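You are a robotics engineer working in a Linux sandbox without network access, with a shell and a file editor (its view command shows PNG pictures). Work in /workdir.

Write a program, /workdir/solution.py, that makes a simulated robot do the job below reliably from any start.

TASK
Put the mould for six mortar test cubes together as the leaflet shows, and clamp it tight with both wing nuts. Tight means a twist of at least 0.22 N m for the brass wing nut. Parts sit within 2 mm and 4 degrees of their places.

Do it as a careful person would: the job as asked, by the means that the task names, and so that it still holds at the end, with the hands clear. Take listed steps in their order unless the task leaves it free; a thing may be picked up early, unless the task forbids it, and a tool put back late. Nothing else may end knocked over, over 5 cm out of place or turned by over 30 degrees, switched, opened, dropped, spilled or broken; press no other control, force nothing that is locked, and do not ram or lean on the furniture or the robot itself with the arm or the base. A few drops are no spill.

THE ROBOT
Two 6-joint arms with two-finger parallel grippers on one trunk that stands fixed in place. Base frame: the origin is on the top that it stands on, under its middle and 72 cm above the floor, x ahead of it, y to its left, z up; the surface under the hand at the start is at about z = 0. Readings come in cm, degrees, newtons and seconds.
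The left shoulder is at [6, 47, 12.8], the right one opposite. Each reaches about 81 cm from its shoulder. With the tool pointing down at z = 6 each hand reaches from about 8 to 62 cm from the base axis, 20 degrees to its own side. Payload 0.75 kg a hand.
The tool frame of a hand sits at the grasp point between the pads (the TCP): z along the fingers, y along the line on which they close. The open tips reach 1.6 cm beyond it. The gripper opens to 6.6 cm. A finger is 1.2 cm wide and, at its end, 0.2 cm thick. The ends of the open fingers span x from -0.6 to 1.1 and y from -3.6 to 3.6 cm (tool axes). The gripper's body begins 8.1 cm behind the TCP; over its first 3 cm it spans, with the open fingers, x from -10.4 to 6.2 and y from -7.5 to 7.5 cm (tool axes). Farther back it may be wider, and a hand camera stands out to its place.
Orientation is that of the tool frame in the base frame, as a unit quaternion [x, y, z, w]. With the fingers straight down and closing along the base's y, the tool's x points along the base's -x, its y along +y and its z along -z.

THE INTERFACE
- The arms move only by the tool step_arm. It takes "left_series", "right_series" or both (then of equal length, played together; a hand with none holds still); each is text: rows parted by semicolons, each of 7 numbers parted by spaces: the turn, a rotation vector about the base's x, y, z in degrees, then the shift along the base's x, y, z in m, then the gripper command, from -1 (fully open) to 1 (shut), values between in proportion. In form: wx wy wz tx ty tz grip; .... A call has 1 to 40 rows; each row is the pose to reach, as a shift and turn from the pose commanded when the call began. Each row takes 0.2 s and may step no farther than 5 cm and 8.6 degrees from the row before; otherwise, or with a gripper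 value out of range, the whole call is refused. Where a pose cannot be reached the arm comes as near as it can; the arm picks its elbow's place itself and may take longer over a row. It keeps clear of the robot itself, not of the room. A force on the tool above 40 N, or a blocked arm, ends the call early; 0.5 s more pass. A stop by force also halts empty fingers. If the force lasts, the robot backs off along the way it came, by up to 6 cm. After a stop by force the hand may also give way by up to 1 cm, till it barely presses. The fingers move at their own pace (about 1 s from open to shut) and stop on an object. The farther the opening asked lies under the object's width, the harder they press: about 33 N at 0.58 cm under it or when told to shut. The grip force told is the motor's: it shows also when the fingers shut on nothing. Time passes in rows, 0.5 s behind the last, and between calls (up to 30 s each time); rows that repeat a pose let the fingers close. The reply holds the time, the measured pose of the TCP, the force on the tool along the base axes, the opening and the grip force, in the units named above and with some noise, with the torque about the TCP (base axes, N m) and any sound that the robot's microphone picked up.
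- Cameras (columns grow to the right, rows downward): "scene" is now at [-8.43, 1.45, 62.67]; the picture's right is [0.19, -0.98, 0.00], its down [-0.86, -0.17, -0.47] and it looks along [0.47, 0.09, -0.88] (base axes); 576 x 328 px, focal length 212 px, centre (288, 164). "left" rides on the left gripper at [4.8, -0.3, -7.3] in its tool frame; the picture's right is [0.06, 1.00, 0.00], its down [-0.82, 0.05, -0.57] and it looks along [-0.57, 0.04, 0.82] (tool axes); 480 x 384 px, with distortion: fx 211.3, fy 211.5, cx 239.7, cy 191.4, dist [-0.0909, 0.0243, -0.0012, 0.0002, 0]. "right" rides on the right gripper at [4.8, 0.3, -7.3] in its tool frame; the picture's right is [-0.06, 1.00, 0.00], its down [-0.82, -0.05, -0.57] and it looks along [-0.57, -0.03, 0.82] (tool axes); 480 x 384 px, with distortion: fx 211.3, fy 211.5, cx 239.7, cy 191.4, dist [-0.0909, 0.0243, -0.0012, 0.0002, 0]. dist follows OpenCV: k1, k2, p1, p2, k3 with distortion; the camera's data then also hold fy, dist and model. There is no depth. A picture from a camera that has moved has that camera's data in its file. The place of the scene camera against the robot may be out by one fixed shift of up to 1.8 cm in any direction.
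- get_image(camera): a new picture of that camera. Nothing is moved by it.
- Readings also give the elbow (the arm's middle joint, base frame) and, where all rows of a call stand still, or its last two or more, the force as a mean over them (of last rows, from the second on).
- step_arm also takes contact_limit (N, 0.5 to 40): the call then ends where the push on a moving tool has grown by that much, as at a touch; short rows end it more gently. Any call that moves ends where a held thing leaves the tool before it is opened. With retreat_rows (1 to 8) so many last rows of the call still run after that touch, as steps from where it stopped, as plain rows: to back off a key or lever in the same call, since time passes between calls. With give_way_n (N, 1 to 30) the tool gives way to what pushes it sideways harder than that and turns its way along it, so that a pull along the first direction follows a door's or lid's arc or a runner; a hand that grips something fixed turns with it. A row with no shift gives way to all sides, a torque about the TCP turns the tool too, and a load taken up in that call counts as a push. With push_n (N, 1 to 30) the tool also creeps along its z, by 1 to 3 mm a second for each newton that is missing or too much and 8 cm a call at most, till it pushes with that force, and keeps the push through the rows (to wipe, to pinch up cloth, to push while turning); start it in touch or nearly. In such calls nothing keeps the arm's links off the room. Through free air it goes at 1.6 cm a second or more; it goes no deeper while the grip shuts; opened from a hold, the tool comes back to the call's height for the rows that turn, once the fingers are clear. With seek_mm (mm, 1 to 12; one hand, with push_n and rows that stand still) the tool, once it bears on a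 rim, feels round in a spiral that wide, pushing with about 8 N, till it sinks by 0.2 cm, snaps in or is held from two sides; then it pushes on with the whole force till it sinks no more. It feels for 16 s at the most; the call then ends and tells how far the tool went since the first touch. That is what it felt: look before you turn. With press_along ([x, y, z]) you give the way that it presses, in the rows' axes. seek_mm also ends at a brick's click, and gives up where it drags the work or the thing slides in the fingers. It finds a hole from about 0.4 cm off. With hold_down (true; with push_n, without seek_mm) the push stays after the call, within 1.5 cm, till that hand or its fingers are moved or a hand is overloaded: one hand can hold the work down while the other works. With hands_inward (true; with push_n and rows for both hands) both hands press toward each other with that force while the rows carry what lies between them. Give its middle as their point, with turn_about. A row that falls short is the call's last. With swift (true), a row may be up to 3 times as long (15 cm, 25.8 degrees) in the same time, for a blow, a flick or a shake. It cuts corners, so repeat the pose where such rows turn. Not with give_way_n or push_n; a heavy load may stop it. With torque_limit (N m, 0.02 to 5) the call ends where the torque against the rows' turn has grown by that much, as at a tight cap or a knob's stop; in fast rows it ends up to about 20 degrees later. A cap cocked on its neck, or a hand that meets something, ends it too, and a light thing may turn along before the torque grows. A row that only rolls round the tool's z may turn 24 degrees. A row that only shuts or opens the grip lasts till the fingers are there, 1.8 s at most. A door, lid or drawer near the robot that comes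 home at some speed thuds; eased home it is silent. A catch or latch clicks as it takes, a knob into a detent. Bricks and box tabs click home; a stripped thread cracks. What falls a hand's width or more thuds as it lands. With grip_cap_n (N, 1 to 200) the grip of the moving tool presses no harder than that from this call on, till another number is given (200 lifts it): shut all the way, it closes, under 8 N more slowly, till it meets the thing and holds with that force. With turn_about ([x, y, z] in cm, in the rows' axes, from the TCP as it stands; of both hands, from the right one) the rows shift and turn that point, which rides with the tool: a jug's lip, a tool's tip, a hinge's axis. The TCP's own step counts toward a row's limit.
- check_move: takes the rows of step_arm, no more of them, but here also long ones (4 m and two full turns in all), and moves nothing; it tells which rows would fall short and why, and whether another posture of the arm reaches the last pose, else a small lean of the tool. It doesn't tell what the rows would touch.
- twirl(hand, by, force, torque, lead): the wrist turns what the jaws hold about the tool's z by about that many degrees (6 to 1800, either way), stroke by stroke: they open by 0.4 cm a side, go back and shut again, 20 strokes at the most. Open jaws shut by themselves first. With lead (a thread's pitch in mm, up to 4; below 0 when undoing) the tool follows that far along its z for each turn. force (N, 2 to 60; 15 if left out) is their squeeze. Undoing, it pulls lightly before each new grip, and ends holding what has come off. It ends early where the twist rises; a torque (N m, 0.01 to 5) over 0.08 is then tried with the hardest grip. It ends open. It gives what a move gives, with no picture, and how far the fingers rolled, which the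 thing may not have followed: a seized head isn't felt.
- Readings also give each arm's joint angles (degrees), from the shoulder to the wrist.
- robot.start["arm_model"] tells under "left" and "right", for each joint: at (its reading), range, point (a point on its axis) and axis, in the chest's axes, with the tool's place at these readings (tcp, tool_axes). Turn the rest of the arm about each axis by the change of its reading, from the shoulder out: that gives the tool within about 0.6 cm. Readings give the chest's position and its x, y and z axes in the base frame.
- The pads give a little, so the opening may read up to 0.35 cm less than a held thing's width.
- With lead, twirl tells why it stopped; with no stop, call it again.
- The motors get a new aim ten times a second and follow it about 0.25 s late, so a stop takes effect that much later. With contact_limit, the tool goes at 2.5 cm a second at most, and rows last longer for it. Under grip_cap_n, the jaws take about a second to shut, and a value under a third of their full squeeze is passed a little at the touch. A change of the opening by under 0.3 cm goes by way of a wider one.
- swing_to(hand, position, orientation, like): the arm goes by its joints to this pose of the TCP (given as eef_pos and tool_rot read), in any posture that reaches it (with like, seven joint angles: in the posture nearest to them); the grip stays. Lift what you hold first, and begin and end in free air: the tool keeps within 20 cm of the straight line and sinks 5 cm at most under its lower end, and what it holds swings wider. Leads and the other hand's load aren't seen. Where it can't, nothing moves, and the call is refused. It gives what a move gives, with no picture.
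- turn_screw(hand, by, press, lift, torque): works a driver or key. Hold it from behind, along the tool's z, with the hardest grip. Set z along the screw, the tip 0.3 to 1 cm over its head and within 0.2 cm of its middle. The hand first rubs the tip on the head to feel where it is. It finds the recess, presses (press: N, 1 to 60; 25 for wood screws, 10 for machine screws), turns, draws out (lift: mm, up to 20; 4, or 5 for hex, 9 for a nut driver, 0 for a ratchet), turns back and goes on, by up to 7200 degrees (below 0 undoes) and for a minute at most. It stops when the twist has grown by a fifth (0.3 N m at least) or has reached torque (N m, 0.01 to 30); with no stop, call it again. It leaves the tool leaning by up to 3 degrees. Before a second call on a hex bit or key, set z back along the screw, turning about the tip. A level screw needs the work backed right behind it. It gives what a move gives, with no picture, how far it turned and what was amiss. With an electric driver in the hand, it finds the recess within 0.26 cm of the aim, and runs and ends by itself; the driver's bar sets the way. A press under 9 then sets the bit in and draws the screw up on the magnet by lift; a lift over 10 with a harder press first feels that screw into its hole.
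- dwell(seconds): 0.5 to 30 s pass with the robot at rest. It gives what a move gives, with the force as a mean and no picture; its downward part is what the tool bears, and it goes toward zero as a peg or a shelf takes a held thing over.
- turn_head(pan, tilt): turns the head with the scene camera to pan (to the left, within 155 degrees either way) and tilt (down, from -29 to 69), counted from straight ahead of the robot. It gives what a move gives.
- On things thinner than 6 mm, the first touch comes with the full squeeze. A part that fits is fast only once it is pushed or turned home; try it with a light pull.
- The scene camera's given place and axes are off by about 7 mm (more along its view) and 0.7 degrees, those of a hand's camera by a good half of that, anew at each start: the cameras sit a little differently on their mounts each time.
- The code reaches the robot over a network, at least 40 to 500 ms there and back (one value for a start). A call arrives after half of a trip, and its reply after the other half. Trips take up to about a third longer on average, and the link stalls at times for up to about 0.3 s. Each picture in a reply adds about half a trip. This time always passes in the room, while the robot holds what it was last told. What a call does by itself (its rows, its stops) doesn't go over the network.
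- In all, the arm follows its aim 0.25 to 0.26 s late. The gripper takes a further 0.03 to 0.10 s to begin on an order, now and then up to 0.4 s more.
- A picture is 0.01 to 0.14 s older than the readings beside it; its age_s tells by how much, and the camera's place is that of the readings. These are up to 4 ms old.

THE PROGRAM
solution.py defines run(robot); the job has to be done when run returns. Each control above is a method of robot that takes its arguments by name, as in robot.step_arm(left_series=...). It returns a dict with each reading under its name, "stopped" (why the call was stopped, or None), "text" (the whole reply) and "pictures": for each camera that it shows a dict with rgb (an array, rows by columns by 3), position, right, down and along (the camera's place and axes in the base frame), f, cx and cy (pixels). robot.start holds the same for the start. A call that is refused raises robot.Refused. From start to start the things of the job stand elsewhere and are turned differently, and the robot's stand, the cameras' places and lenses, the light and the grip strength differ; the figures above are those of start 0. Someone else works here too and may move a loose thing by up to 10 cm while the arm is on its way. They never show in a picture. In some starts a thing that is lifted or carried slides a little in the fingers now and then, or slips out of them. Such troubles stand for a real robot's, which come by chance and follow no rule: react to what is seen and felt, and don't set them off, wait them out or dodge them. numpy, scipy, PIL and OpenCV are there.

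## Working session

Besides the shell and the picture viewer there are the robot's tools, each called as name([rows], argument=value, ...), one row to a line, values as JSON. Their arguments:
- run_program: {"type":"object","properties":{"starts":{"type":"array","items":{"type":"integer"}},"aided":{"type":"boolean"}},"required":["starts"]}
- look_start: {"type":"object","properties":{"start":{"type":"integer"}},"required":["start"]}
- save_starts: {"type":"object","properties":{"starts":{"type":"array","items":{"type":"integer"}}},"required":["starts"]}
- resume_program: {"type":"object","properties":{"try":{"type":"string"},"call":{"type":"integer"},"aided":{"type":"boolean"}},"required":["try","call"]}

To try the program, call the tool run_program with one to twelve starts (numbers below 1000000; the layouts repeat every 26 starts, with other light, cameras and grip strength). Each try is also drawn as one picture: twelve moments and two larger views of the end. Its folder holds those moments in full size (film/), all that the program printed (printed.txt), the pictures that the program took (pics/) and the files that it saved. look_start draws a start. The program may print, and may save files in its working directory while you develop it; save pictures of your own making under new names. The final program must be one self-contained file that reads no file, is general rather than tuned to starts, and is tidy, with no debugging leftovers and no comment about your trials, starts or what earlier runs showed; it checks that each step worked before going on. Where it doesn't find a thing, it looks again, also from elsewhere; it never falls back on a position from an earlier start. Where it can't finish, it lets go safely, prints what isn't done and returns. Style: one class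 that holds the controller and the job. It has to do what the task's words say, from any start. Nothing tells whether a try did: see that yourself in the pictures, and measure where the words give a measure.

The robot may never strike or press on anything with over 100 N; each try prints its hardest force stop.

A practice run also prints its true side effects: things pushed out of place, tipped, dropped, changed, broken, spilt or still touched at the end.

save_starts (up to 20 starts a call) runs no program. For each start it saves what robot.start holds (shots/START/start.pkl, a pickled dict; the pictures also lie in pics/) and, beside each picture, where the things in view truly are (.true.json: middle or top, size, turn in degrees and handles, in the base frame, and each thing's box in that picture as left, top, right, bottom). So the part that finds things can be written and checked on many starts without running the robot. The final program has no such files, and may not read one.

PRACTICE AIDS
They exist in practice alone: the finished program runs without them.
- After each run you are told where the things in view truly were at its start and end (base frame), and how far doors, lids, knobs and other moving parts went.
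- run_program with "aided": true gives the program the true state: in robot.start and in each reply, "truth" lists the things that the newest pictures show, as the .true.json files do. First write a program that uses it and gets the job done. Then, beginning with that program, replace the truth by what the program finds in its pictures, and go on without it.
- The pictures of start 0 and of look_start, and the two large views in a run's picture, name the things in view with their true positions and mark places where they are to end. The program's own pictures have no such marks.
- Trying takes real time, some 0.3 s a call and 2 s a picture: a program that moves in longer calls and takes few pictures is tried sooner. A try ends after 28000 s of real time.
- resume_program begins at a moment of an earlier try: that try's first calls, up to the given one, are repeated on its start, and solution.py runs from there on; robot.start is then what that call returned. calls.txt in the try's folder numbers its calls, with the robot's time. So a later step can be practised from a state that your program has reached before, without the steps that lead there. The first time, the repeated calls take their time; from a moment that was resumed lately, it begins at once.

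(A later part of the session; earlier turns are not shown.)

```bash
cd /workdir; cat src/p2_core.py
```

```text
# ---------------------------------------------------------------------------- the job

WOBBLE = np.repeat([0.08, 0.2 * DEG], 3)
ON_TABLE = np.array([1.2, 1.2, 0.01, 0.001, 0.001, 5 * DEG])
IN_RACK = np.array([0.05, 0.05, 0.02, 0.8 * DEG, 0.2 * DEG, 0.8 * DEG])
IN_HAND = np.array([0.1, 0.06, 0.1, 1.5 * DEG, 2 * DEG, 1.2 * DEG])
SEATED = np.array([0.04, 0.04, 0.02, 0.3 * DEG, 0.3 * DEG, 0.3 * DEG])
SLID = np.array([0.5, 0.06, 0.5, 1.5 * DEG, 10 * DEG, 1.2 * DEG])
ON_STUD = np.array([0.02, 0.02, 0.1, 0.3 * DEG, 0.3 * DEG, 6 * DEG])
NUT_FOOT, STROKE_END, TIGHT_NM = 7.0, 100 * DEG, 0.6
STOCK = {'plate': 1, 'rack': 1, 'middle wall': 1, 'outer wall': 2, 'yoke': 2, 'nut': 2}
PAD, WIDE_OPEN, STEEPEST = np.array([0.3, 0, 1.1]), 6.6, 56


def new_grip(pose, width, pad=PAD, cost=0.0):
    """A way to hold a thing: the tool's pose in the thing's frame."""
    return Record(pose=pose, width=width, opening=min(WIDE_OPEN, width + 1.6), pad=pad, cost=cost)


def handling(body, pinches, height, leans, pad=PAD, **rest):
    """How a kind of part is held: by a block of it, from above across the first of the pinches, or in any way.

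    Over its seat the tool leans by steepest degrees at most; the part is brought to the height over, begins to
    engage at enter and is let go at release; fingers opened to tamp push it on.  Its outline hardly changes in the
    turns rolls, and not at all upside down if it flips.  It comes upright when set down with one of the tilts.
    """
    middle, half = body.mean(0), np.ptp(body, axis=0) / 2
    usual = [new_grip(hand_at(height * Z, (half_turn - 90 * pinches[0][0]) * DEG, lean * DEG) @ level(*-pad),
                      2 * half @ pinches[0], pad) for lean in leans for half_turn in (0, 180)]
    long, other = half > 5, []
    for axis, sign, angle in product(pinches, (1, -1), range(0, 360, 15 if long.any() else 5)):
        ahead = turn(axis * angle * DEG) @ np.roll(axis, 1)
        place = middle - np.clip(4 * ahead, -1, 1) * (half - 1.15).clip(0) * ~long
        for offset in (0, 0.7, -0.7, 1.4, -1.4) if long.any() else (0,):
            pose = frame(np.c_[np.cross(sign * axis, ahead), sign * axis, ahead], place + offset * long)
            other.append(new_grip(pose @ level(*-PAD), 2 * half @ axis, cost=10 + 10 * abs(offset)))
    return Record(**{'usual': usual, 'other': other, 'height': height, 'flips': False, 'tilts': (0,), **rest})


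WALL = handling(block(0.6, 9.5, 5), (X, Z), 3.1, range(-30, 31, 5), steepest=36, over=8.5, enter=1.6, release=-0.2,
                tamp=0.0, rolls=(Y, 2), flips=True)
HANDLING = {
    'middle wall': WALL,
    'outer wall': WALL,
    'partition': handling(block(2.75, 0.3, 5), (X, Y, Z), 3.85, range(0, 46, 3), steepest=47, over=7.8, enter=5.0,
                          release=2.0, tamp=3.0, rolls=(Y, 4), flips=True),
    'yoke': handling(block(7.6, 1.2, 1.8, 0.8), (Y, Z), 1.35, range(0, 31, 5), steepest=36, over=3.6, enter=2.1,
                     release=0.2, tamp=1.4, rolls=(X, 4)),
    'nut': handling(block(2, 0.55, 2.04, 1.24), (X,), 1.7, range(0, 31, 5), 0.45 * Z, steepest=2, over=3.0, enter=1.3,
                    rolls=(X, 12), tilts=(0, 25, -25))}


class MouldJob:
    """The controller of both arms, what it believes about the room, and the steps of the job."""

    def __init__(self, robot):
        self.robot = robot
        self.random = np.random.default_rng(0)
        self.state, self.covariance = np.zeros(0), np.zeros((0, 0))
        self.scene_error = self.more_state(np.repeat([0.8, 0.6 * DEG], 3))
        self.arms = {name: self.new_arm(name, side) for name, side in (('left', 1), ('right', -1))}
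        self.left, self.right = self.arms.values()
        self.things = []
        self.table_chroma = {}
        self.read(robot.start)

    # ------------------------------------------------------------------------ belief

    def more_state(self, spread):
        span = slice(len(self.state), len(self.state) + len(spread))
        self.state, self.covariance = np.pad(self.state, (0, len(spread))), np.pad(self.covariance, (0, len(spread)))
        self.covariance[span, span] = np.diag(np.square(spread))
        return span

    def new_arm(self, name, side):
        start = self.robot.start
        model, chest = start['arm_model'][name], np.array(start['chest position']) * Z
        tool = frame(Rotation.from_quat(start[name + '_tool_rot']).as_matrix(), start[name + '_eef_pos'])
        return Record(name=name, side=side, home=np.radians(model['at'])[JOINTS],
                      limits=np.radians(model['range'])[JOINTS], points=np.array(model['point'])[JOINTS] + chest,
                      axes=unit(np.array(model['axis'])[JOINTS]), shoulder=model['point'][1] + chest,
                      home_tool=frame(Rotation.from_matrix(np.transpose(model['tool_axes'])).as_matrix(),
                                      model['tcp'] + chest),
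                      mount=inverse(tool) @ camera_frame(start['pictures'][name]),
                      offsets=self.more_state(np.array([1.8, 1.2, 1.2, 3.5, 2.2, 1.8]) * DEG),
                      mount_error=self.more_state([0.3, 0.3, 0.5] + [0.4 * DEG] * 3), wobble=self.more_state(WOBBLE),
                      band=DEAD_BAND, sag=-1.1 * DEG * np.eye(6)[1], aim=None, grip=-1.0, seen_from=tool, load=None,
                      hold=None)

    def read(self, reply):
        """Take in a reply; the joint angles are sharpened with the tool's pose, which is read more finely."""
        self.reply = reply
        for name, arm in self.arms.items():
            joints = np.radians(reply[name + '_joint angles'])[JOINTS]
            told = frame(Rotation.from_quat(reply[name + '_tool_rot']).as_matrix(), reply[name + '_eef_pos'])
            pose, twists = forward(arm, joints)
            weights = np.repeat([0.012, 0.05 * DEG], 3) ** -2.0
            arm.joints = joints + condition(np.zeros(6), np.eye(6) * (0.035 * DEG) ** 2, tool_jacobian(pose, twists),
                                            gap(told, pose), weights)[0]
            arm.opening = reply[name + '_opening']

    def linked(self, pose, jacobian, span):
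        """Follow a frame by the small step that a span of the state holds."""
        pose, jacobian = pose @ nudge(self.state[span]), jacobian.copy()
        jacobian[:, span] += adjoint(pose)
        return pose, jacobian

    def locate(self, item):
        """The true pose of a tool or a thing, and its twist for each entry of the state."""
        jacobian = np.zeros((6, len(self.state)))
        if item is None:
            return SAME, jacobian
        if hasattr(item, 'joints'):
            pose, jacobian[:, item.offsets] = forward(item, item.joints + self.state[item.offsets])
            return self.linked(pose, jacobian, item.wobble)
        pose, jacobian = self.locate(item.parent)
        pose, jacobian = self.linked(pose @ item.pivot, jacobian, item.span)
        return pose @ item.rest, jacobian

    def pose(self, item):
        return self.locate(item)[0]

    def locate_camera(self, picture):
        if picture.arm is None:
            return self.linked(picture.told, np.zeros((6, len(self.state))), picture.error)
        pose, jacobian = self.locate(picture.arm)
        return self.linked(pose @ picture.arm.mount, jacobian, picture.arm.mount_error)

    def new_thing(self, kind, parent, pose, spread):
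        thing = Record(number=len(self.things), kind=kind, shape=SHAPES[kind], span=self.more_state(np.zeros(6)),
                       rested=None)
        self.things.append(thing)
        self.put(thing, parent, pose, spread)
        return thing

    def put(self, thing, parent, pose, spread, pivot=None):
        """Believe afresh that a thing has this pose on its parent, unsure by spread about the pivot."""
        pivot = level(*pose[:3, 3]) if pivot is None else pivot
        thing.parent, thing.pivot, thing.rest, thing.lost = parent, pivot, inverse(pivot) @ pose, False
        self.state[thing.span] = self.covariance[thing.span] = self.covariance[:, thing.span] = 0
        self.doubt(thing.span, spread)

    def lose(self, thing):
        """Break off the present attempt, since a thing is not where it is believed to be."""
        self.put(thing, None, self.pose(thing), ON_TABLE)
        thing.lost = True
        for arm in self.arms.values():
            arm.load = None if arm.load is thing else arm.load
        raise LookupError(f'the {thing.kind} is not where it should be')

    def doubt(self, span, spread, axes=np.eye(3)):
        root = np.kron(np.eye(2), axes) * spread
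        self.covariance[span, span] += root @ root.T

    def all_of(self, kind):
        return [thing for thing in self.things if thing.kind == kind]

    # ------------------------------------------------------------------------ seeing

    def snap(self, arm=None):
        """A new picture from an arm's camera, or from the scene camera."""
        name = arm.name if arm else 'scene'
        data = self.robot.get_image(camera=name)['pictures'][name]
        lens = Record(fx=data['f'], fy=data.get('fy', data['f']), cx=data['cx'], cy=data['cy'],
                      distortion=np.array(data.get('dist', np.zeros(5)), float))
        picture = Record(arm=arm, lens=lens, told=camera_frame(data), error=self.scene_error, subject=None,
                         image=cv2.GaussianBlur(data['rgb'].astype(np.float32), (0, 0), 0.6))
        if arm:
            arm.joints = backward(arm, picture.told @ inverse(arm.mount), arm.joints)
        for each in self.arms.values():
            self.age_wobble(each)
        height, width = picture.image.shape[:2]
        pixels = np.mgrid[4:width:8, 4:height:8].reshape(2, -1).T
        colours = picture.image[pixels[:, 1], pixels[:, 0]]
        red, blue = chroma(colours).T
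        wood = self.on_bench(ground(lens, picture.told, pixels, 0)) & (colours.max(1) > 70)
        wood &= (-0.5 < blue) & (blue < -0.06) & (-0.06 < red) & (red < 0.32)
        if wood.sum() > 40:
            self.table_chroma[name] = np.median(chroma(colours[wood]), 0)
        picture.table = self.table_chroma.get(name, np.array([0.1, -0.18]))
        picture.hands = [part for each in self.arms.values() if each is not arm for part in self.hand(each)]
        return picture

    def age_wobble(self, arm):
        """The part of a hand's error that the joint offsets leave over fades as the hand moves on."""
        tool = forward(arm, arm.joints)[0]
        kept = np.exp(-np.linalg.norm(gap(tool, arm.seen_from) * np.repeat([1, 15], 3)) / 20 - 0.005)
        arm.seen_from = tool
        self.state[arm.wobble] *= kept
        self.covariance[arm.wobble] *= kept
        self.covariance[:, arm.wobble] *= kept
        self.doubt(arm.wobble, WOBBLE * np.sqrt(1 - kept ** 2))

    @staticmethod
    def on_bench(points):
        return (points[..., 0] > -3) & (points[..., 0] < 60) & (np.abs(points[..., 1]) < 62)

    def hand(self, arm):
        tool, jacobian = self.locate(arm)
        return [(body, pose, jacobian) for body, pose in hand_bodies(tool, arm.opening)]

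    def marks(self, picture, with_fingers=False):
        """Points on the edges that the picture should show, and how each moves with the state."""
        camera, camera_jacobian = self.locate_camera(picture)
        things = [thing for thing in self.things if not thing.lost]
        bodies = [(thing.shape, *self.locate(thing)) for thing in things]
        fingers = self.hand(picture.arm)[:2] if picture.arm else []
        blockers = bodies + fingers + picture.hands
        subjects = [(thing.number, body) for thing, body in zip(things, bodies)
                    if picture.subject in (None, thing.number, self.family(thing.number))]
        size, columns = np.array(picture.image.shape[1::-1]), []
        for owner, (body, pose, jacobian) in subjects + [(-1, finger) for finger in fingers if with_fingers]:
            view = inverse(camera) @ pose
            eye = inverse(view)[:3, 3]
            points = body.point + body.radius[:, None] * unit(np.cross(body.along, eye - body.point))
            rays, seen = unit(eye - points), apply(view, points)
            facing = np.c_[(body.face * rays).sum(1), (body.other_face * rays).sum(1)]
            pixels = project(picture.lens, seen)
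            tangents = (project(picture.lens, apply(view, points + 0.01 * body.along)) - pixels) * 100
            wanted = np.arange(len(points)) * 0.618 % 1 < np.linalg.norm(tangents, axis=1) * body.spacing / 4
            wanted &= (body.radius != 0) | (facing.max(1, initial=0) > 0.05) | (owner < 0)
            i = np.flatnonzero(wanted & (seen[:, 2] > 2) & ((pixels > 4) & (pixels < size - 5)).all(1))
            outline = (body.radius[i] != 0) | (facing[i].min(1, initial=0) < 0)
            outward = np.where((outline & (body.kind[i] != HOLE))[:, None], body.face[i], 0) + body.other_face[i]
            outward = np.where(body.radius[i, None] != 0, points[i] - body.point[i], outward)
            outward = body.face[i] if owner < 0 else outward
            slopes = np.stack([project(picture.lens, apply(view, points[i] + 0.001 * axis)) - pixels[i]
                               for axis in np.eye(3)], -1) * 1000
            normals = unit(tangents[i, ::-1] * (1, -1))
            gradients = np.einsum('np,npi->ni', normals, slopes)
            signs = np.sign((gradients * outward).sum(1, keepdims=True) + 1e-12)
            gradients, points = signs * gradients @ pose[:3, :3].T, apply(pose, points[i])
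            columns.append((np.full(len(i), owner), body.number[i] + 1000 * len(columns), body.kind[i],
                            np.full(len(i), body.colour), outline, points, seen[i, 2], pixels[i], normals * signs,
                            np.c_[gradients, np.cross(points, gradients)] @ (jacobian - camera_jacobian)))
        names = 'owner', 'edge', 'kind', 'colour', 'outline', 'point', 'depth', 'pixel', 'normal', 'rows'
        marks = Record(**{name: np.concatenate(column) for name, column in zip(names, zip(*columns))})
        keep = np.ones(len(marks.owner), bool)
        for body, pose, _ in blockers:
            i, local = np.flatnonzero(keep & (marks.owner >= 0)), inverse(pose)
            keep[i] = ~hidden(body, apply(local, camera[:3, 3]), apply(local, marks.point[i]))
        i = np.flatnonzero(keep)
        a, b = i[cKDTree(marks.pixel[i]).query_pairs(5, output_type='ndarray')].T
        apart = np.abs(((marks.pixel[a] - marks.pixel[b]) * marks.normal[a]).sum(1))
        clash = (marks.edge[a] != marks.edge[b]) & (np.abs((marks.normal[a] * marks.normal[b]).sum(1)) > 0.95)
        clash &= (apart > 0.25) & (apart < 2.8)
        crowded = np.isin(np.arange(len(keep)), np.r_[a[clash], b[clash]])
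        keep &= ~crowded | marks.outline
        _, which, counts = np.unique(marks.edge * keep, return_inverse=True, return_counts=True)
        noise = np.where(crowded, 1.0, 0.25) + (0.015 * picture.lens.fx / marks.depth) ** 2
        marks.weight = 1 / noise / np.maximum(1, counts[which] / 4)
        marks.say = np.where(marks.outline, 1, 0.4) / np.maximum(1, counts[which] / 4)
        marks.blur = (0.035 * picture.lens.fx / marks.depth)[:, None]
        return Record(**{name: column[keep] for name, column in vars(marks).items()})

    def family(self, owner):
        """The number of the thing that carries this one, or its own."""
        parent = self.things[owner].parent if owner >= 0 else None
        return getattr(parent, 'number', owner)

    def lock_on(self, picture, marks, reach):
        """Move the state to where the marks meet edges, one rigid group after the other."""
        offsets, scores = edge_peaks(picture, marks, reach)
        offsets = offsets + (marks.rows @ self.state)[:, None]
        families = np.array([self.family(owner) for owner in range(len(self.things))] + [-1])[marks.owner]
        groups = sorted((families == f for f in set(families)), key=lambda group: -group.sum())
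        groups += [(marks.owner == owner) for owner in set(marks.owner) if self.family(owner) != owner]
        mean, covariance = self.state, self.covariance
        for group in groups:
            i = np.flatnonzero(group)
            i = i[::1 + len(i) // 400]
            if len(i) < 8:
                continue
            rows, guess = marks.rows[i], mean
            root = np.linalg.cholesky(covariance + 1e-11 * np.eye(len(mean)))
            spread = rows @ root
            if (spread ** 2).sum(1).mean() > 0.8:
                columns = np.arange(scores.shape[1]) + np.rint(2 * rows @ (mean - self.state))[:, None].astype(int)
                shifted = np.take_along_axis(scores[i], columns.clip(0, scores.shape[1] - 1), 1)
                shifted[(columns < 0) | (columns >= scores.shape[1])] = 0
                guess = mean + root @ best_guess(spread, shifted, reach, self.random)
            for width in (2.0, 1.4, 1.0):
                values, trust = nearest_edges(offsets[i], scores[i], rows @ guess, width)
                guess, narrower = condition(mean, covariance, rows, values, trust * marks.weight[i] / width ** 2 / 2)
            if trust.mean() > 0.42:
                mean, covariance = guess, narrower
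        self.state = mean

    def match(self, picture, start, with_fingers):
        """The belief that a picture leads to from a first guess, and how well each thing's edges are then met."""
        mean, covariance, self.state = self.state, self.covariance, start
        result = Record(state=mean, covariance=covariance, merit=-np.inf, spread=0,
                        shown=np.zeros(len(self.things) + 1), support=np.zeros(len(self.things) + 1))
        marks = self.marks(picture, with_fingers)
        if len(marks.owner) >= 8:
            result.spread = np.percentile(np.sqrt(((marks.rows @ covariance) * marks.rows).sum(1)), 98)
        if result.spread > 0.9:
            self.lock_on(picture, marks, int(np.clip(3.5 * result.spread + 3, 6, 45)))
        for widths in ((2.0, 1.5, 1.2), (1.2, 1.0, 0.8), (0.8, 0.7)):
            marks = self.marks(picture, with_fingers)
            if len(marks.owner) < 8:
                break
            offsets, scores = edge_peaks(picture, marks, 4)
            offsets = offsets + (marks.rows @ self.state)[:, None]
            slots, count = marks.owner % len(result.shown), len(result.shown)
            result.shown = np.bincount(slots, minlength=count)
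            for width in widths:
                values, trust = nearest_edges(offsets, scores, marks.rows @ self.state, width)
                near = nearest_edges(offsets, scores, marks.rows @ self.state, np.hypot(width, marks.blur))[1]
                result.support = np.bincount(slots, near * marks.say, count) / np.bincount(slots, marks.say, count).clip(1)
                accepted = ((result.support > 0.4) & (result.shown >= 8))[slots]
                self.state, result.covariance = condition(mean, covariance, marks.rows, values,
                                                          trust * marks.weight * accepted)
            result.state, result.merit = self.state, ((trust - 0.45) * marks.say).sum()
        self.state = mean
        return result

    def fit(self, picture, thing=None, with_fingers=False):
        """Update the belief from a picture; with a thing, from several first guesses and only if that is met."""
        self.seen = self.match(picture, self.state, with_fingers)
        for _ in range(12 if thing and self.seen.spread > 1.5 else 0):
            if self.seen.support[thing.number] > 0.76:
                break
            start = self.random.multivariate_normal(self.state, self.covariance, check_valid='ignore')
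            self.seen = max(self.seen, self.match(picture, start, with_fingers), key=lambda result: result.merit)
        if thing is None or self.met(thing):
            self.state, self.covariance = self.seen.state, self.seen.covariance

    def look(self, arm, thing=None, with_fingers=False):
        picture = self.snap(arm)
        self.fit(picture, thing, with_fingers)
        return picture

    def keep(self, picture, thing):
        """Make a hand camera's picture usable for one thing after the hand has moved on."""
        picture.told, picture.error = self.locate_camera(picture)[0], self.more_state(WOBBLE)
        picture.hands, picture.arm, picture.subject = picture.hands + self.hand(picture.arm)[:2], None, thing.number
        return picture

    def choose(self, pictures, thing, parent, poses, spread):
        """Believe that the thing has that one of the poses which fits the pictures best."""
        state, covariance, outcomes = self.state, self.covariance, []
        for pose in poses:
            self.state, self.covariance, seen = state.copy(), covariance.copy(), []
            self.put(thing, parent, pose, spread, pivot=pose @ level(*thing.shape.middle))
            for picture in pictures:
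                self.fit(picture)
                seen.append(self.seen)
            shown = sum(each.shown for each in seen)
            support = sum(each.support * each.shown for each in seen) / shown.clip(1)
            outcomes.append(((shown * (support - 0.45))[thing.number], self.state, self.covariance, thing.pivot,
                             thing.rest, Record(shown=shown, support=support)))
        self.note('choose', thing.kind, np.array([outcome[0] for outcome in outcomes]).round().astype(int))
        _, self.state, self.covariance, thing.pivot, thing.rest, self.seen = max(outcomes, key=lambda each: each[0])

    def met(self, thing):
        """Whether the last picture showed the thing where it is believed to be."""
        enough = 0.49 if thing.shape.colour in ('shiny', 'grey') else 0.68
        return self.seen.shown[thing.number] >= 12 and self.seen.support[thing.number] > enough

    def view_for(self, picture, kind):
        """A picture's camera, and a mask of what has the colour of a kind of thing and is not yet explained."""
        camera, colour = self.locate_camera(picture)[0], SHAPES[kind].colour
        mask = likeness('bright' if colour == 'shiny' else colour, picture.image, picture.table).astype(np.float32)
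        solid = (mask > 0.5).astype(np.uint8)
        if kind == 'rack':
            brush = np.ones((round(3.3 * picture.lens.fx / max(camera[2, 3], 10)) | 1,) * 2, np.uint8)
            solid[cv2.dilate(cv2.morphologyEx(solid, cv2.MORPH_OPEN, brush), brush) > 0] = 0
        if kind == 'nut':
            _, blobs, sizes, centres = cv2.connectedComponentsWithStats(solid)
            depths = apply(inverse(camera), ground(picture.lens, camera, np.nan_to_num(centres), 1))[:, 2]
            solid[(sizes[:, cv2.CC_STAT_AREA] * (depths / picture.lens.fx) ** 2 > 16)[blobs]] = 0
        for thing in self.all_of(kind):
            points = apply(inverse(camera) @ self.pose(thing), thing.shape.cloud)
            points = points[points[:, 2] > 0.5 * np.linalg.norm(points, axis=1)]
            if len(points) and not thing.lost:
                outline = cv2.convexHull(project(picture.lens, points).round().astype(np.int32))
                for image in (mask, solid):
                    cv2.polylines(cv2.fillConvexPoly(image, outline, 0), [outline], True, 0, 2)
        return Record(lens=picture.lens, camera=camera, pixels=np.argwhere(solid)[:, ::-1],
                      mask=cv2.GaussianBlur(np.pad(mask[1:-1, 1:-1], 1), (0, 0), 0.7))

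    def seeds(self, views, height, near):
        """Points that the masks cover: at a height for one view, at any height for several."""
        seeds = [np.zeros((0, 3))]
        for view in views:
            heights = height if len(views) == 1 else self.random.uniform(0.2, 7.5, 30000)
            if len(view.pixels):
                seeds.append(ground(view.lens, view.camera, self.random.choice(view.pixels, 30000), heights))
        seeds = self.random.permutation(np.vstack(seeds))
        seeds = seeds[self.on_bench(seeds) & (near is None or np.hypot(*(seeds[:, :2] - near[:2]).T) < 18)][:30000]
        if len(views) > 1 and len(seeds):
            cover = sum(sample(view.mask, project(view.lens, apply(inverse(view.camera), seeds))[None])[0]
                        for view in views)
            seeds = seeds[np.argsort(-cover.round(), kind='stable')]
        return seeds[:5000]

    def search(self, pictures, kind, near=None, tumbled=False):
        """Likely poses of a kind of thing, best first, each with its score; one picture finds it only on the table."""
        body, views = SHAPES[kind], [self.view_for(picture, kind) for picture in pictures]
        middles, aloft = np.mean(body.blocks, 1), tumbled and len(views) > 1
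        seeds = self.seeds(views, body.half.min() if tumbled else middles[:, 2].mean(), near)
        if not len(seeds):
            return []
        rests = CUBE_TURNS[np.abs(CUBE_TURNS[:, 2]) @ body.half < 3] if tumbled else np.eye(3)[None]
        rotations = Rotation.from_rotvec(self.random.uniform(-np.pi, np.pi, (len(seeds), 1)) * Z).as_matrix()
        rotations = rotations @ self.random.choice(rests, len(seeds))
        centres = seeds + (rotations @ (body.middle - self.random.choice(middles, len(seeds)))[..., None])[..., 0]
        levers = np.sqrt((body.half ** 2).sum() - body.half ** 2)
        steps = (1.5, 1.0, 0.6, 0.4, 0.25, 0.15)
        for step in (*np.repeat(steps, 1 + aloft), 0):
            lowest = (rotations[:, 2] @ (body.corners - body.middle).T).min(1)
            centres[:, 2] = np.maximum(centres[:, 2] * aloft, -lowest)
            origins = centres - rotations @ body.middle
            scores = np.mean([contrast(view, body.blocks, rotations, origins) for view in views], 0)
            extents = (rotations * body.half @ np.swapaxes(rotations, 1, 2)).reshape(-1, 9)
            best = distinct(scores * self.on_bench(centres), np.c_[centres, extents * aloft],
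                            np.median(body.half) / 2 if aloft else 2.2)
            found = [(scores[i], frame(rotations[i], origins[i])) for i in best]
            jitter = self.random.normal(size=(100 * len(best), 6)) * step
            jitter[:len(best)] = 0
            centres, rotations = np.tile(centres[best], (100, 1)) + jitter[:, :3], np.tile(rotations[best], (100, 1, 1))
            turns = jitter[:, 3:] / levers if aloft else jitter[:, 5:] * rotations[:, 2] * 1.5 / body.half.max()
            rotations = rotations @ Rotation.from_rotvec(turns).as_matrix()
        return found
```

```bash
cd /workdir; cat src/p3_motion.py
```

```text
    # ------------------------------------------------------------------------ moving

    def take_aim(self, arm):
        """Command the pose that the arm already has, so that the commanded pose is known exactly."""
        arm.aim = arm.joints + arm.sag
        pose = forward(arm, arm.aim)[0]
        with suppress(self.robot.Refused):
            self.read(self.robot.swing_to(hand=arm.name, position=pose[:3, 3].tolist(),
                                          orientation=Rotation.from_matrix(pose[:3, :3]).as_quat().tolist(),
                                          like=self.reply[arm.name + '_joint angles']))

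    def send(self, arm, aims, **limits):
        """Play one row for each set of joint angles; tells why the call was stopped, if it was."""
        origin, arm.aim = forward(arm, arm.aim)[0], aims[-1]
        steps = [gap(forward(arm, aim)[0], origin) for aim in aims]
        rows = [np.r_[step[3:] / DEG, step[:3] / 100, arm.grip] for step in steps]
        text = ';'.join(' '.join(f'{value:.6f}' for value in row) for row in rows)
        self.read(self.robot.step_arm(**{arm.name + '_series': text}, **limits))
        stopped = self.reply['stopped']
        if stopped:
            self.take_aim(arm)
        if arm.load and (arm.opening < arm.hold.grip.width / 2 or 'left the tool' in (stopped or '')):
            self.lose(arm.load)
        return stopped

    def play(self, arm, path, pressing=False, **limits):
        """Send the joints along a path, aiming ahead by each one's sag and by the dead band it has to take up."""
        for first in range(0, len(path), 26):
            aims, last = [arm.aim], arm.joints
            slack = old_slack = np.clip(arm.aim - arm.sag - last, -arm.band, arm.band)
            for joints in path[first:first + 26]:
                slack, last = np.clip(slack + 20 * (joints - last), -arm.band, arm.band), joints
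                step = gap(forward(arm, joints + arm.sag + slack)[0], forward(arm, aims[-1])[0])
                parts = int(max(np.linalg.norm(step[:3]) / 4.6, np.linalg.norm(step[3:]) / (8.2 * DEG))) + 1
                aims += list(np.linspace(aims[-1], joints + arm.sag + slack, parts + 1)[1:])
            stopped = self.send(arm, aims[1:] + aims[-1:], **limits)
            if stopped:
                return stopped
            lag, taken_up = arm.aim - arm.sag - arm.joints, np.abs(slack) > 0.99 * arm.band
            surprise = (lag - np.where(taken_up, slack, np.clip(lag, -arm.band, arm.band))) * (not pressing)
            if np.abs(surprise).max() > 3 * DEG:
                self.take_aim(arm)
                return 'it fell short'
            if len(path) < 6:
                turned = taken_up & (slack * old_slack < 0)
                arm.band = np.clip(arm.band + 0.12 * turned * surprise * np.sign(slack), DEAD_BAND / 2, DEAD_BAND * 2)
            arm.sag = arm.sag + 0.6 * surprise
        return None

    def joints_for(self, arm, pose, joints):
        offsets = self.state[arm.offsets]
        return backward(arm, pose @ inverse(nudge(self.state[arm.wobble])), joints + offsets) - offsets

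    def move(self, arm, *goals, pace=3.2, **options):
        """Take the tool through true poses along straight lines."""
        start, path = self.pose(arm), [arm.joints]
        for goal in goals:
            for pose in line(arm, start, goal, pace):
                path.append(self.joints_for(arm, pose, path[-1]))
            start = goal
        return self.play(arm, path[1:], **options)

    def miss(self, arm, goal):
        """How far, sideways and in height, the fingertips or the foot of the load are off their goal."""
        points = np.array([(0.3, 3, 1.6), (0.3, -3, 1.6), (0.3, 0, -3)])
        if arm.load:
            foot = box(arm.load.shape.low, arm.load.shape.high * (1, 1, 0.5))
            points = apply(inverse(self.pose(arm)) @ self.pose(arm.load), foot)
        errors = apply(goal, points) - apply(self.pose(arm), points)
        return np.hypot(*errors[:, :2].T).max(), np.abs(errors[:, 2]).max()

    def settle(self, arm, goal, sideways, height):
        """Correct the tool until its readings put it at the goal."""
        for _ in range(5):
            if np.all(np.less(self.miss(arm, goal), (sideways, height))):
                return
            self.move(arm, goal, pace=1.5)

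    @staticmethod
    def rolled(arm):
        """The last joint's angle, counted clockwise as seen from behind the tool."""
        return arm.joints[5] * np.sign(arm.axes[5] @ arm.home_tool[:3, 2])

    def roll(self, arm, angle, pace, **limits):
        """Turn the last joint alone, clockwise as seen from behind the tool."""
        step = angle * np.sign(arm.axes[5] @ arm.home_tool[:3, 2]) * np.eye(6)[5]
        aims = list(np.linspace(arm.aim, arm.aim + step, int(abs(angle) / pace) + 2)[1:])
        return self.send(arm, aims + aims[-1:] * 2, **limits)

    def set_fingers(self, arm, opening):
        grip = float(np.clip(1 - opening / 3.3, -1, 1))
        if grip != arm.grip:
            arm.grip = grip
            self.send(arm, [arm.aim] * 2)

    @staticmethod
    def excess(arm, pose):
        """By how much the wrist would have to stretch beyond its reach."""
        return np.linalg.norm(wrist_from_shoulder(arm, pose)) - WRIST_REACH

    def within_reach(self, arm, pose):
        """The pose, drawn towards the shoulder as far as it has to be."""
        for _ in range(3):
            inward = -unit(wrist_from_shoulder(arm, pose) * (1, 1, 0))
            pose = level(*inward * max(0, self.excess(arm, pose) + 0.5)) @ pose
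        return pose

    def can_reach(self, arm, pose):
        return self.excess(arm, pose) < 0 and abs(hand_angles(arm, pose)[0] - bearing(arm, pose)) < 160 * DEG

    def raised(self, arm, *poses):
        """The first pose, lifted till the hand and its load pass over everything in all of them."""
        corners = [apply(pose, body.corners) for body, pose in hand_bodies(SAME, WIDE_OPEN)]
        if arm.load:
            corners.append(apply(inverse(self.pose(arm)) @ self.pose(arm.load), arm.load.shape.corners))
        lowest = min(apply(pose, np.vstack(corners))[:, 2].min() for pose in poses)
        tallest = max([apply(pose, body.corners)[:, 2].max() for body, pose in self.standing()] + [STUD_TOP])
        return level(z=max(0, tallest + 1.8 - lowest)) @ poses[0]

    def standing(self, but=None):
        """The shapes and poses of the things that no hand holds."""
        return [(thing.shape, self.pose(thing)) for thing in self.things
                if thing is not but and not thing.lost and not hasattr(thing.parent, 'joints')]

    def way(self, arm, goal):
        """Poses that lead to a goal over the top of everything; large turns are made in the open."""
        start = self.pose(arm)
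        stops = [self.within_reach(arm, self.raised(arm, pose)) for pose in (start, goal)]
        (yaw, tilt), (last_yaw, last_tilt) = hand_angles(arm, start), hand_angles(arm, goal)
        if np.hypot(last_yaw - yaw, np.linalg.norm(last_tilt - tilt)) > 60 * DEG:
            ends = [frame(stop[:3, :3], (25, 20 * arm.side, max(stop[2, 3] for stop in stops))) for stop in stops]
            place = self.raised(arm, *line(arm, *ends, 3))[:3, 3]
            stops[1:1] = [self.within_reach(arm, frame(end[:3, :3], place)) for end in ends]
        path = [start]
        for stop in stops + [goal]:
            if np.abs(gap(stop, path[-1]) * np.repeat([1, 20], 3)).max() > 0.3:
                path.append(stop)
        return path[1:]

    def travel(self, arm, goal):
        """Go to a pose, with the other arm out of the way; after a stop, draw back and try once more."""
        other = self.other(arm)
        for _ in range(2):
            path = self.way(arm, goal)
            if any((stop[1, 3] - self.pose(other)[1, 3]) * arm.side < 16 for stop in path[1:] + [goal]):
                self.park(other)
            stopped = self.move(arm, *path)
            if not stopped:
                return
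            self.move(arm, self.within_reach(arm, level(0, 2 * arm.side, 5) @ self.pose(arm)), pace=1.5)
        raise RuntimeError(f'the {arm.name} arm was stopped on its way: {stopped}')

    def other(self, arm):
        return self.right if arm is self.left else self.left

    def park(self, arm):
        self.travel(arm, hand_at((23, 28 * arm.side, 22), -55 * DEG * arm.side))
```

```bash
cd /workdir; sed -n 1,330p src/p4_job.py
```

```text
    # ------------------------------------------------------------------------ finding things

    def overviews(self):
        """Pictures from the head, with both hands lifted out of its way; each further one from elsewhere."""
        pan, tilt = self.robot.start['head pan, tilt']
        for swing, x, y in ((0, 25, 22), (-25, 14, 30), (20, 36, 32)):
            for arm in self.arms.values():
                self.travel(arm, hand_at((x, y * arm.side, 34), -20 * DEG * arm.side))
            self.read(self.robot.turn_head(pan=pan + swing, tilt=tilt))
            yield self.snap()

    def survey(self):
        """Find every part on the table."""
        for picture in self.overviews():
            for kind, count in STOCK.items():
                poses = [pose for score, pose in self.search([picture], kind) if score > 0.5]
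                for pose in poses[:count - len(self.all_of(kind))]:
                    pose = level(*pose[:3, 3], wrap(2 * heading(pose)) / 2)
                    thing = self.new_thing(kind, None, pose, ON_TABLE * (2, 2, 1, 1, 1, 5 if kind == 'nut' else 1))
                    for x, y in RACK_PLACES if kind == 'rack' else ():
                        self.new_thing('partition', thing, level(x, y, RACK_FLOOR), IN_RACK)
            if self.things:
                self.fit(picture)
            missing = [kind for kind, count in STOCK.items() if len(self.all_of(kind)) < count]
            if not missing:
                self.plate, = self.all_of('plate')
                return
        raise RuntimeError('not found: ' + ', '.join(missing))

    def find_plate(self):
        """Look for the mould's base anew."""
        last = self.pose(self.plate)
        for picture in self.overviews():
            self.plate.lost = True
            poses = [level(*pose[:3, 3], heading(last) + wrap(2 * (heading(pose) - heading(last))) / 2)
                     for _, pose in self.search([picture], 'plate', near=last[:3, 3])[:3]]
            self.choose([picture], self.plate, None, poses + [last], ON_TABLE)
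            if self.met(self.plate):
                self.doubt(self.plate.span, ON_TABLE / 4)
                return
        raise RuntimeError('the base cannot be found')

    def calibrate(self, arm):
        """Learn the arm's joint offsets and its camera's mount from several views of the plate."""
        views, good = ((-3, 9, 17, -40, 5), (-4, 5, 14, 10, 0), (0, 4, 13, -90, 5), (2, 14, 13, -100, 28)), 0
        for number, (x, y, z, yaw, lean) in enumerate(3 * views):
            if number in (2, 6) and good < number / 2:
                self.find_plate()
            place = self.pose(self.plate)[:3, 3] + (x, y * arm.side, z)
            self.travel(arm, self.within_reach(arm, hand_at(place, yaw * arm.side * DEG, lean * DEG)))
            self.look(arm, self.plate, with_fingers=good < 3)
            good += self.met(self.plate)
            if good == len(views):
                return
        raise RuntimeError(f'the {arm.name} camera does not see the base')

    def look_round(self, thing, centre):
        """Three pictures of a place, from different sides."""
        arm, pictures = min(self.arms.values(), key=lambda each: np.linalg.norm(centre - each.shoulder)), []
        ahead = np.arctan2(*(centre - arm.shoulder)[1::-1])
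        for swing, lean in ((50, 15), (0, -15), (-50, 15)):
            pose = hand_at(centre, ahead + swing * DEG, lean * DEG) @ level(2.4, 0, -12.4)
            self.travel(arm, self.within_reach(arm, self.raised(arm, pose)))
            self.set_fingers(arm, WIDE_OPEN)
            pictures.append(self.keep(self.look(arm), thing))
        return pictures

    @staticmethod
    def look_alikes(thing, pose, foot):
        """Poses with the same outline; of two that cannot be told apart, the one that stood on the given foot."""
        how, middle = HANDLING[thing.kind], thing.shape.middle
        axis, count = how.rolls
        for rolled in [pose @ about(middle, axis * 2 * np.pi * k / count) for k in range(count)]:
            twins = [rolled, rolled @ about(middle, np.pi * X)][:1 + how.flips]
            yield min(twins, key=lambda twin: np.linalg.norm(twin[:2, 3] - foot[:2]) - 10 * twin[2, 2])

    def find(self, thing, likely):
        """Look for a part that has been moved or has fallen; it may lie in any way, or have a likely pose."""
        kind, last, middle = thing.kind, self.pose(thing), thing.shape.middle
        visited, under = [], apply(last, middle) * (1, 1, 0) + 2 * Z
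        for picture in self.overviews():
            self.fit(picture)
            leads = [(score, apply(pose, middle)) for score, pose in self.search([picture], kind, tumbled=True)[:6]]
            leads = sorted(leads + [(0.55, under)], key=lambda lead: np.linalg.norm(lead[1] - under) / 50 - lead[0])
            self.note('leads', [np.r_[score, centre] for score, centre in leads])
            fresh = (centre for _, centre in leads if all(np.linalg.norm(centre - place) > 5 for place in visited))
            for centre in islice(fresh, 3):
                visited.append(centre)
                pictures = self.look_round(thing, centre)
                found = self.search(pictures, kind, near=centre, tumbled=True)[:4]
                self.note('found', [np.r_[score, apply(pose, middle)] for score, pose in found])
                poses = [pose for score, rough in found if score > 0.6 * found[0][0]
                         for pose in self.look_alikes(thing, rough, last[:3, 3])]
                levers = np.sqrt((thing.shape.half ** 2).sum() - thing.shape.half ** 2)
                self.choose(pictures, thing, None, poses + likely, np.r_[0.3, 0.3, 0.3, 0.25 / levers])
                self.note('chosen', self.met(thing), self.seen.support[thing.number], self.pose(thing)[:3].ravel())
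                if self.met(thing):
                    return
                thing.lost = True
        raise RuntimeError(f'the {kind} cannot be found')

    def expect(self, pictures, thing, poses, spread):
        """See that a thing has the first of some poses on the plate, or else one of the others."""
        for choice in (poses[:1], poses):
            self.choose(pictures, thing, self.plate, choice, spread)
            if self.met(thing):
                return
        self.lose(thing)

    def faces_away(self, wall, picture):
        """Turns the belief about an outer wall round, and says so, if its grooves show on the other side."""
        merits, rests = [], (wall.rest @ level(yaw=np.pi), wall.rest)
        for wall.rest in rests:
            marks = self.marks(picture)
            y = apply(inverse(self.pose(wall)), marks.point)[:, 1]
            near = (marks.owner == wall.number) & (np.abs(y[:, None] - GROOVES).min(1) < 0.36)
            trust = nearest_edges(*edge_peaks(picture, marks, 3), np.zeros(len(y)), 0.6)[1]
            merits.append((trust[near] - 0.6).sum())
        self.note('grooves', merits)
        if merits[0] > merits[1] + 3:
            wall.rest = rests[0]
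        return wall.rest is rests[0]

    # ------------------------------------------------------------------------ planning

    @staticmethod
    def grips_off_the_ground(thing, pose, grips):
        """The grips, each moved up a little where the fingertips would reach under what the thing rests on."""
        floor = max(0, apply(pose, thing.shape.corners)[:, 2].min())
        for grip in grips:
            fingers = hand_bodies(pose @ grip.pose, grip.opening)[:2]
            lift = floor + 0.06 - min(apply(place, body.corners)[:, 2].min() for body, place in fingers)
            moved = level(*pose[2, :3] * lift * (0 < lift < 0.55)) @ grip.pose
            yield new_grip(moved, grip.width, grip.pad, grip.cost)

    def holds(self, thing, poses, grips, margin, seating=False):
        """The ways in which an arm can reach a thing at one of the poses, each with a cost for how awkward it is."""
        how, holds = HANDLING[thing.kind], []
        rise, steepest = (how.enter + 1.5, how.steepest) if seating else (2.5, STEEPEST)
        for grip, pose in product(grips, poses):
            tool = level(z=rise) @ pose @ grip.pose
            for arm in self.arms.values() if tilt_of(tool) < steepest else ():
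                if self.can_reach(arm, tool):
                    backwards = abs(wrap(heading(tool @ DOWN) + arm.side * 60 * DEG)) > 110 * DEG
                    cost = grip.cost + tilt_of(tool) + 5 * max(-3, self.excess(arm, tool)) + (50 + 30 * seating) * backwards
                    holds.append(Record(thing=thing, arm=arm, grip=grip, pose=pose, seating=seating, margin=margin,
                                        cost=cost, free=None))
        return holds

    def is_free(self, hold):
        """Whether the open hand has room in a hold, and the joints allow it."""
        if hold.free is None:
            pose = level(z=(HANDLING[hold.thing.kind].enter - 1.2) * hold.seating) @ hold.pose
            hand = hand_bodies(pose @ hold.grip.pose, hold.grip.opening)
            others = self.standing(but=hold.thing) + [(hold.thing.shape, pose), (TRUNK, SAME)]
            hold.free = (cloud_of(hand)[:, 2].min() > 0.02 and room(hand, others) > hold.margin
                         and within_limits(hold.arm, pose @ hold.grip.pose))
        return hold.free

    def free_routes(self, routes):
        """Those lists of holds in which each is free, the easiest first."""
        routes = sorted(routes, key=lambda route: sum(hold.cost for hold in route))
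        return (route for route in routes if all(self.is_free(hold) for hold in route))

    def by_one_hand(self, starts, ends):
        routes = [[start, end] for start in starts for end in ends if start.grip is end.grip and start.arm is end.arm]
        return next(self.free_routes(routes), None)

    def free_spots(self, thing, rotation):
        """Poses on bare table between the arms in which a thing rests turned so, the more central ones first."""
        picture = self.look(None)
        camera, spots = inverse(self.locate_camera(picture)[0]), []
        bare = (np.abs(chroma(picture.image) - picture.table).max(-1) < 0.12) | (picture.image.max(-1) < 90)
        half = np.abs(rotation) @ thing.shape.half
        rest = frame(rotation, half * Z - rotation @ thing.shape.middle)
        area = np.stack(np.meshgrid(*(np.linspace(-size, size, 11) for size in half[:2] + 2.5), 0.5), -1).reshape(-1, 3)
        others = [(body, inverse(pose)) for body, pose in self.standing(but=thing)]
        places = sorted(product(range(12, 46, 2), range(-16, 17, 2)), key=lambda at: abs(at[1]) + 0.3 * abs(at[0] - 18))
        for (x, y), yaw in product(places, range(0, 360, 45)):
            points = apply(level(x, y, 0, yaw * DEG), area)
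            if (sample(bare.astype(np.float32), project(picture.lens, apply(camera, points))[None]).mean() > 0.9
                    and np.hypot(*points[:, :2].T).min() > 7
                    and not any((np.abs(apply(local, points) - body.middle) < body.half + 0.5).all(1).any()
                                for body, local in others)):
                spots.append(level(x, y, 0, yaw * DEG) @ rest)
        return spots

    def by_table(self, thing, starts, seat_holds):
        """A route to a spot where the thing stands upright and can be taken on to a seat with a usual grip."""
        how, routes = HANDLING[thing.kind], []
        rests = [spin(tilt * DEG * X) for tilt in how.tilts]
        rests = [level(z=-apply(rest, thing.shape.corners)[:, 2].min()) @ rest for rest in rests]
        starts = [start for start in starts
                  if min(tilt_of(rest @ start.grip.pose) for rest in rests) < STEEPEST and self.is_free(start)]
        for spot in self.free_spots(thing, np.eye(3))[:300] if starts and thing.kind != 'partition' else ():
            onward = self.by_one_hand(self.holds(thing, [spot], how.usual, 0.2), seat_holds)
            for rest in rests if onward else ():
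                route = self.by_one_hand(starts, self.holds(thing, [spot @ rest], [start.grip for start in starts], 0.2))
                if route:
                    route[1].spot, route[1].cost = spot, route[1].cost + 200 * (1 - rest[2, 2])
                    routes.append(route + onward)
            if len(routes) >= 24:
                break
        return next((route[:2] for route in self.free_routes(routes)), None)

    def meeting(self, giving, taking, margin):
        """A pose of the thing in the air at which both holds can be had at once, with the hands in a V."""
        first, second = giving.grip, taking.grip
        for openings in ((first.width, second.opening), (first.opening, second.width)):
            if room(hand_bodies(first.pose, openings[0]), hand_bodies(second.pose, openings[1])) < margin:
                return None
        up = -unit(first.pose[:3, 2] + second.pose[:3, 2])
        left = unit(second.pose[:3, 2] - first.pose[:3, 2]) * giving.arm.side
        centred = frame(np.array([np.cross(left, up), left, up])) @ level(*-giving.thing.shape.middle)
        for pitch, yaw in product((-15, 0, -30), (0, 20, -20)):
            pose = level(27, 0, 24, yaw * DEG) @ spin(pitch * DEG * Y) @ centred
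            tools = [(hold.arm, pose @ hold.grip.pose @ level(z=-back)) for hold in (giving, taking) for back in (0, 16)]
            if all(self.can_reach(*each) and within_limits(*each) for each in tools):
                return pose
        return None

    def by_two_hands(self, starts, ends):
        """A route on which one hand passes the thing to the other."""
        easiest = {}
        for end, in self.free_routes([end] for end in ends):
            easiest.setdefault((end.arm.name, id(end.grip)), end)
        routes = [[start, end] for start in starts for end in easiest.values()
                  if start.arm is not end.arm and -0.45 < start.grip.pose[:3, 2] @ end.grip.pose[:3, 2] < 0.35]
        return next((route for route in islice(self.free_routes(routes), 4000)
                     if self.meeting(*route, 0.4) is not None), None)

    def aside(self, thing, starts):
        """A route to a free spot, where the thing lies on the side that is nearest to its present underside."""
        rotations = CUBE_TURNS[np.abs(CUBE_TURNS[:, 2]) @ thing.shape.half < 3]
        rotation = rotations[np.argmax(rotations[:, 2] @ self.pose(thing)[2, :3])]
        starts = [start for start in starts if self.is_free(start)]
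        for spot in self.free_spots(thing, rotation)[:200] if starts else ():
            route = self.by_one_hand(starts, self.holds(thing, [spot], [start.grip for start in starts], 0.2))
            if route and np.linalg.norm(gap(spot, self.pose(thing))) > 3:
                route[1].spot = spot
                return route
        return None

    def route(self, thing, seats):
        """Two holds: how to take a thing, and how to have it at a seat or else at a better place on the table."""
        how, pose = HANDLING[thing.kind], self.pose(thing)
        goals = [self.pose(self.plate) @ seat for seat in seats]
        seat_holds, every = self.holds(thing, goals, how.usual, 0.2, seating=True), how.usual + how.other
        for grips, margin in ((how.usual, 0.2), (every, 0.2), (every, -0.05)):
            moved = list(self.grips_off_the_ground(thing, pose, grips))
            starts, ends = self.holds(thing, [pose], moved, margin), self.holds(thing, goals, moved, 0.2, seating=True)
            route = self.by_one_hand(starts, ends) or self.by_table(thing, starts, seat_holds)
            if route or grips is every and (route := self.by_two_hands(starts, ends)):
                return route
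        route = self.aside(thing, starts)
        if not route:
            raise RuntimeError(f'no hand can bring the {thing.kind} to its place')
        return route

    # ------------------------------------------------------------------------ handling things

    def grasp(self, hold, back):
        """Close in on a thing under the hand camera's eye, last from the offset back, and shut the fingers on it."""
        arm, thing, grip = hold.arm, hold.thing, hold.grip

        def goal(part):
            return level(*part * back) @ self.pose(thing) @ grip.pose

        self.set_fingers(arm, grip.opening)
        self.move(arm, goal(1), pace=1.5)
        self.look(arm, thing)
        if not self.met(thing):
            return False
        self.settle(arm, goal(1), 0.2, 0.4)
        self.move(arm, goal(0.05), pace=0.8)
        self.look(arm)
        self.settle(arm, goal(0), 0.1, 0.12)
        held = inverse(self.pose(arm)) @ self.pose(thing)
        self.set_fingers(arm, 0)
        self.note('grip', thing.kind, arm.opening, gap(held, inverse(grip.pose)) / np.repeat([1, DEG], 3))
        if abs(arm.opening - grip.width + 0.15) > 0.4:
            self.set_fingers(arm, grip.opening)
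            return False
        squared = about(grip.pad, np.cross((held @ grip.pose)[:3, 1], Y)) @ held
        self.put(thing, arm, level(y=-(squared @ grip.pose)[1, 3]) @ squared, IN_HAND, pivot=level(*grip.pad))
        arm.load, arm.hold = thing, hold
        self.look(arm)
        return True

    def take(self, hold):
        """Pick a thing up and lift it a little."""
        arm, thing, tool = hold.arm, hold.thing, hold.pose @ hold.grip.pose
        up = unit(Z - tool[:3, 1] * tool[2, 1])
        tips = cloud_of(hand_bodies(tool, hold.grip.opening)[:2])[:, 2].min()
        clear = apply(hold.pose, thing.shape.corners)[:, 2].max() + 0.8 - tips
        self.travel(arm, self.within_reach(arm, level(*(clear + 3) * up) @ tool))
        self.set_fingers(arm, WIDE_OPEN)
        if thing.parent is None:
            self.doubt(thing.span, np.array([0.3, 0.3, 0, 0, 0, 0.3 / thing.shape.half.max()]), thing.pivot[:3, :3].T)
        picture = self.look(arm, thing)
        if not self.met(thing):
            self.lose(thing)
        if thing.kind == 'outer wall' and self.faces_away(thing, picture):
            raise LookupError('the wall faces the other way')
        thing.rested = self.pose(thing)
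        if not self.grasp(hold, clear * up):
            self.lose(thing)
        self.move(arm, level(z=2.2) @ self.pose(arm), pace=0.8)
        self.doubt(arm.wobble, WOBBLE)
        self.check_load(arm)

    def check_load(self, arm):
        """Look how the load sits in the fingers now; tells whether it was seen."""
        for spread in (IN_HAND, SLID):
            self.doubt(arm.load.span, spread)
            self.look(arm, arm.load)
            if self.met(arm.load):
                break
        return self.met(arm.load)

    def tool_for(self, arm, pose):
        """Where the tool must be for its load to have this pose."""
        return pose @ inverse(self.pose(arm.load)) @ self.pose(arm)

    def let_go(self, arm, parent, pose, spread):
        thing, arm.load = arm.load, None
        self.set_fingers(arm, arm.hold.grip.opening)
        self.put(thing, parent, pose, spread)
        self.doubt(arm.wobble, WOBBLE)
        self.move(arm, self.within_reach(arm, level(z=3.5) @ self.pose(arm)), pace=1.0)
```

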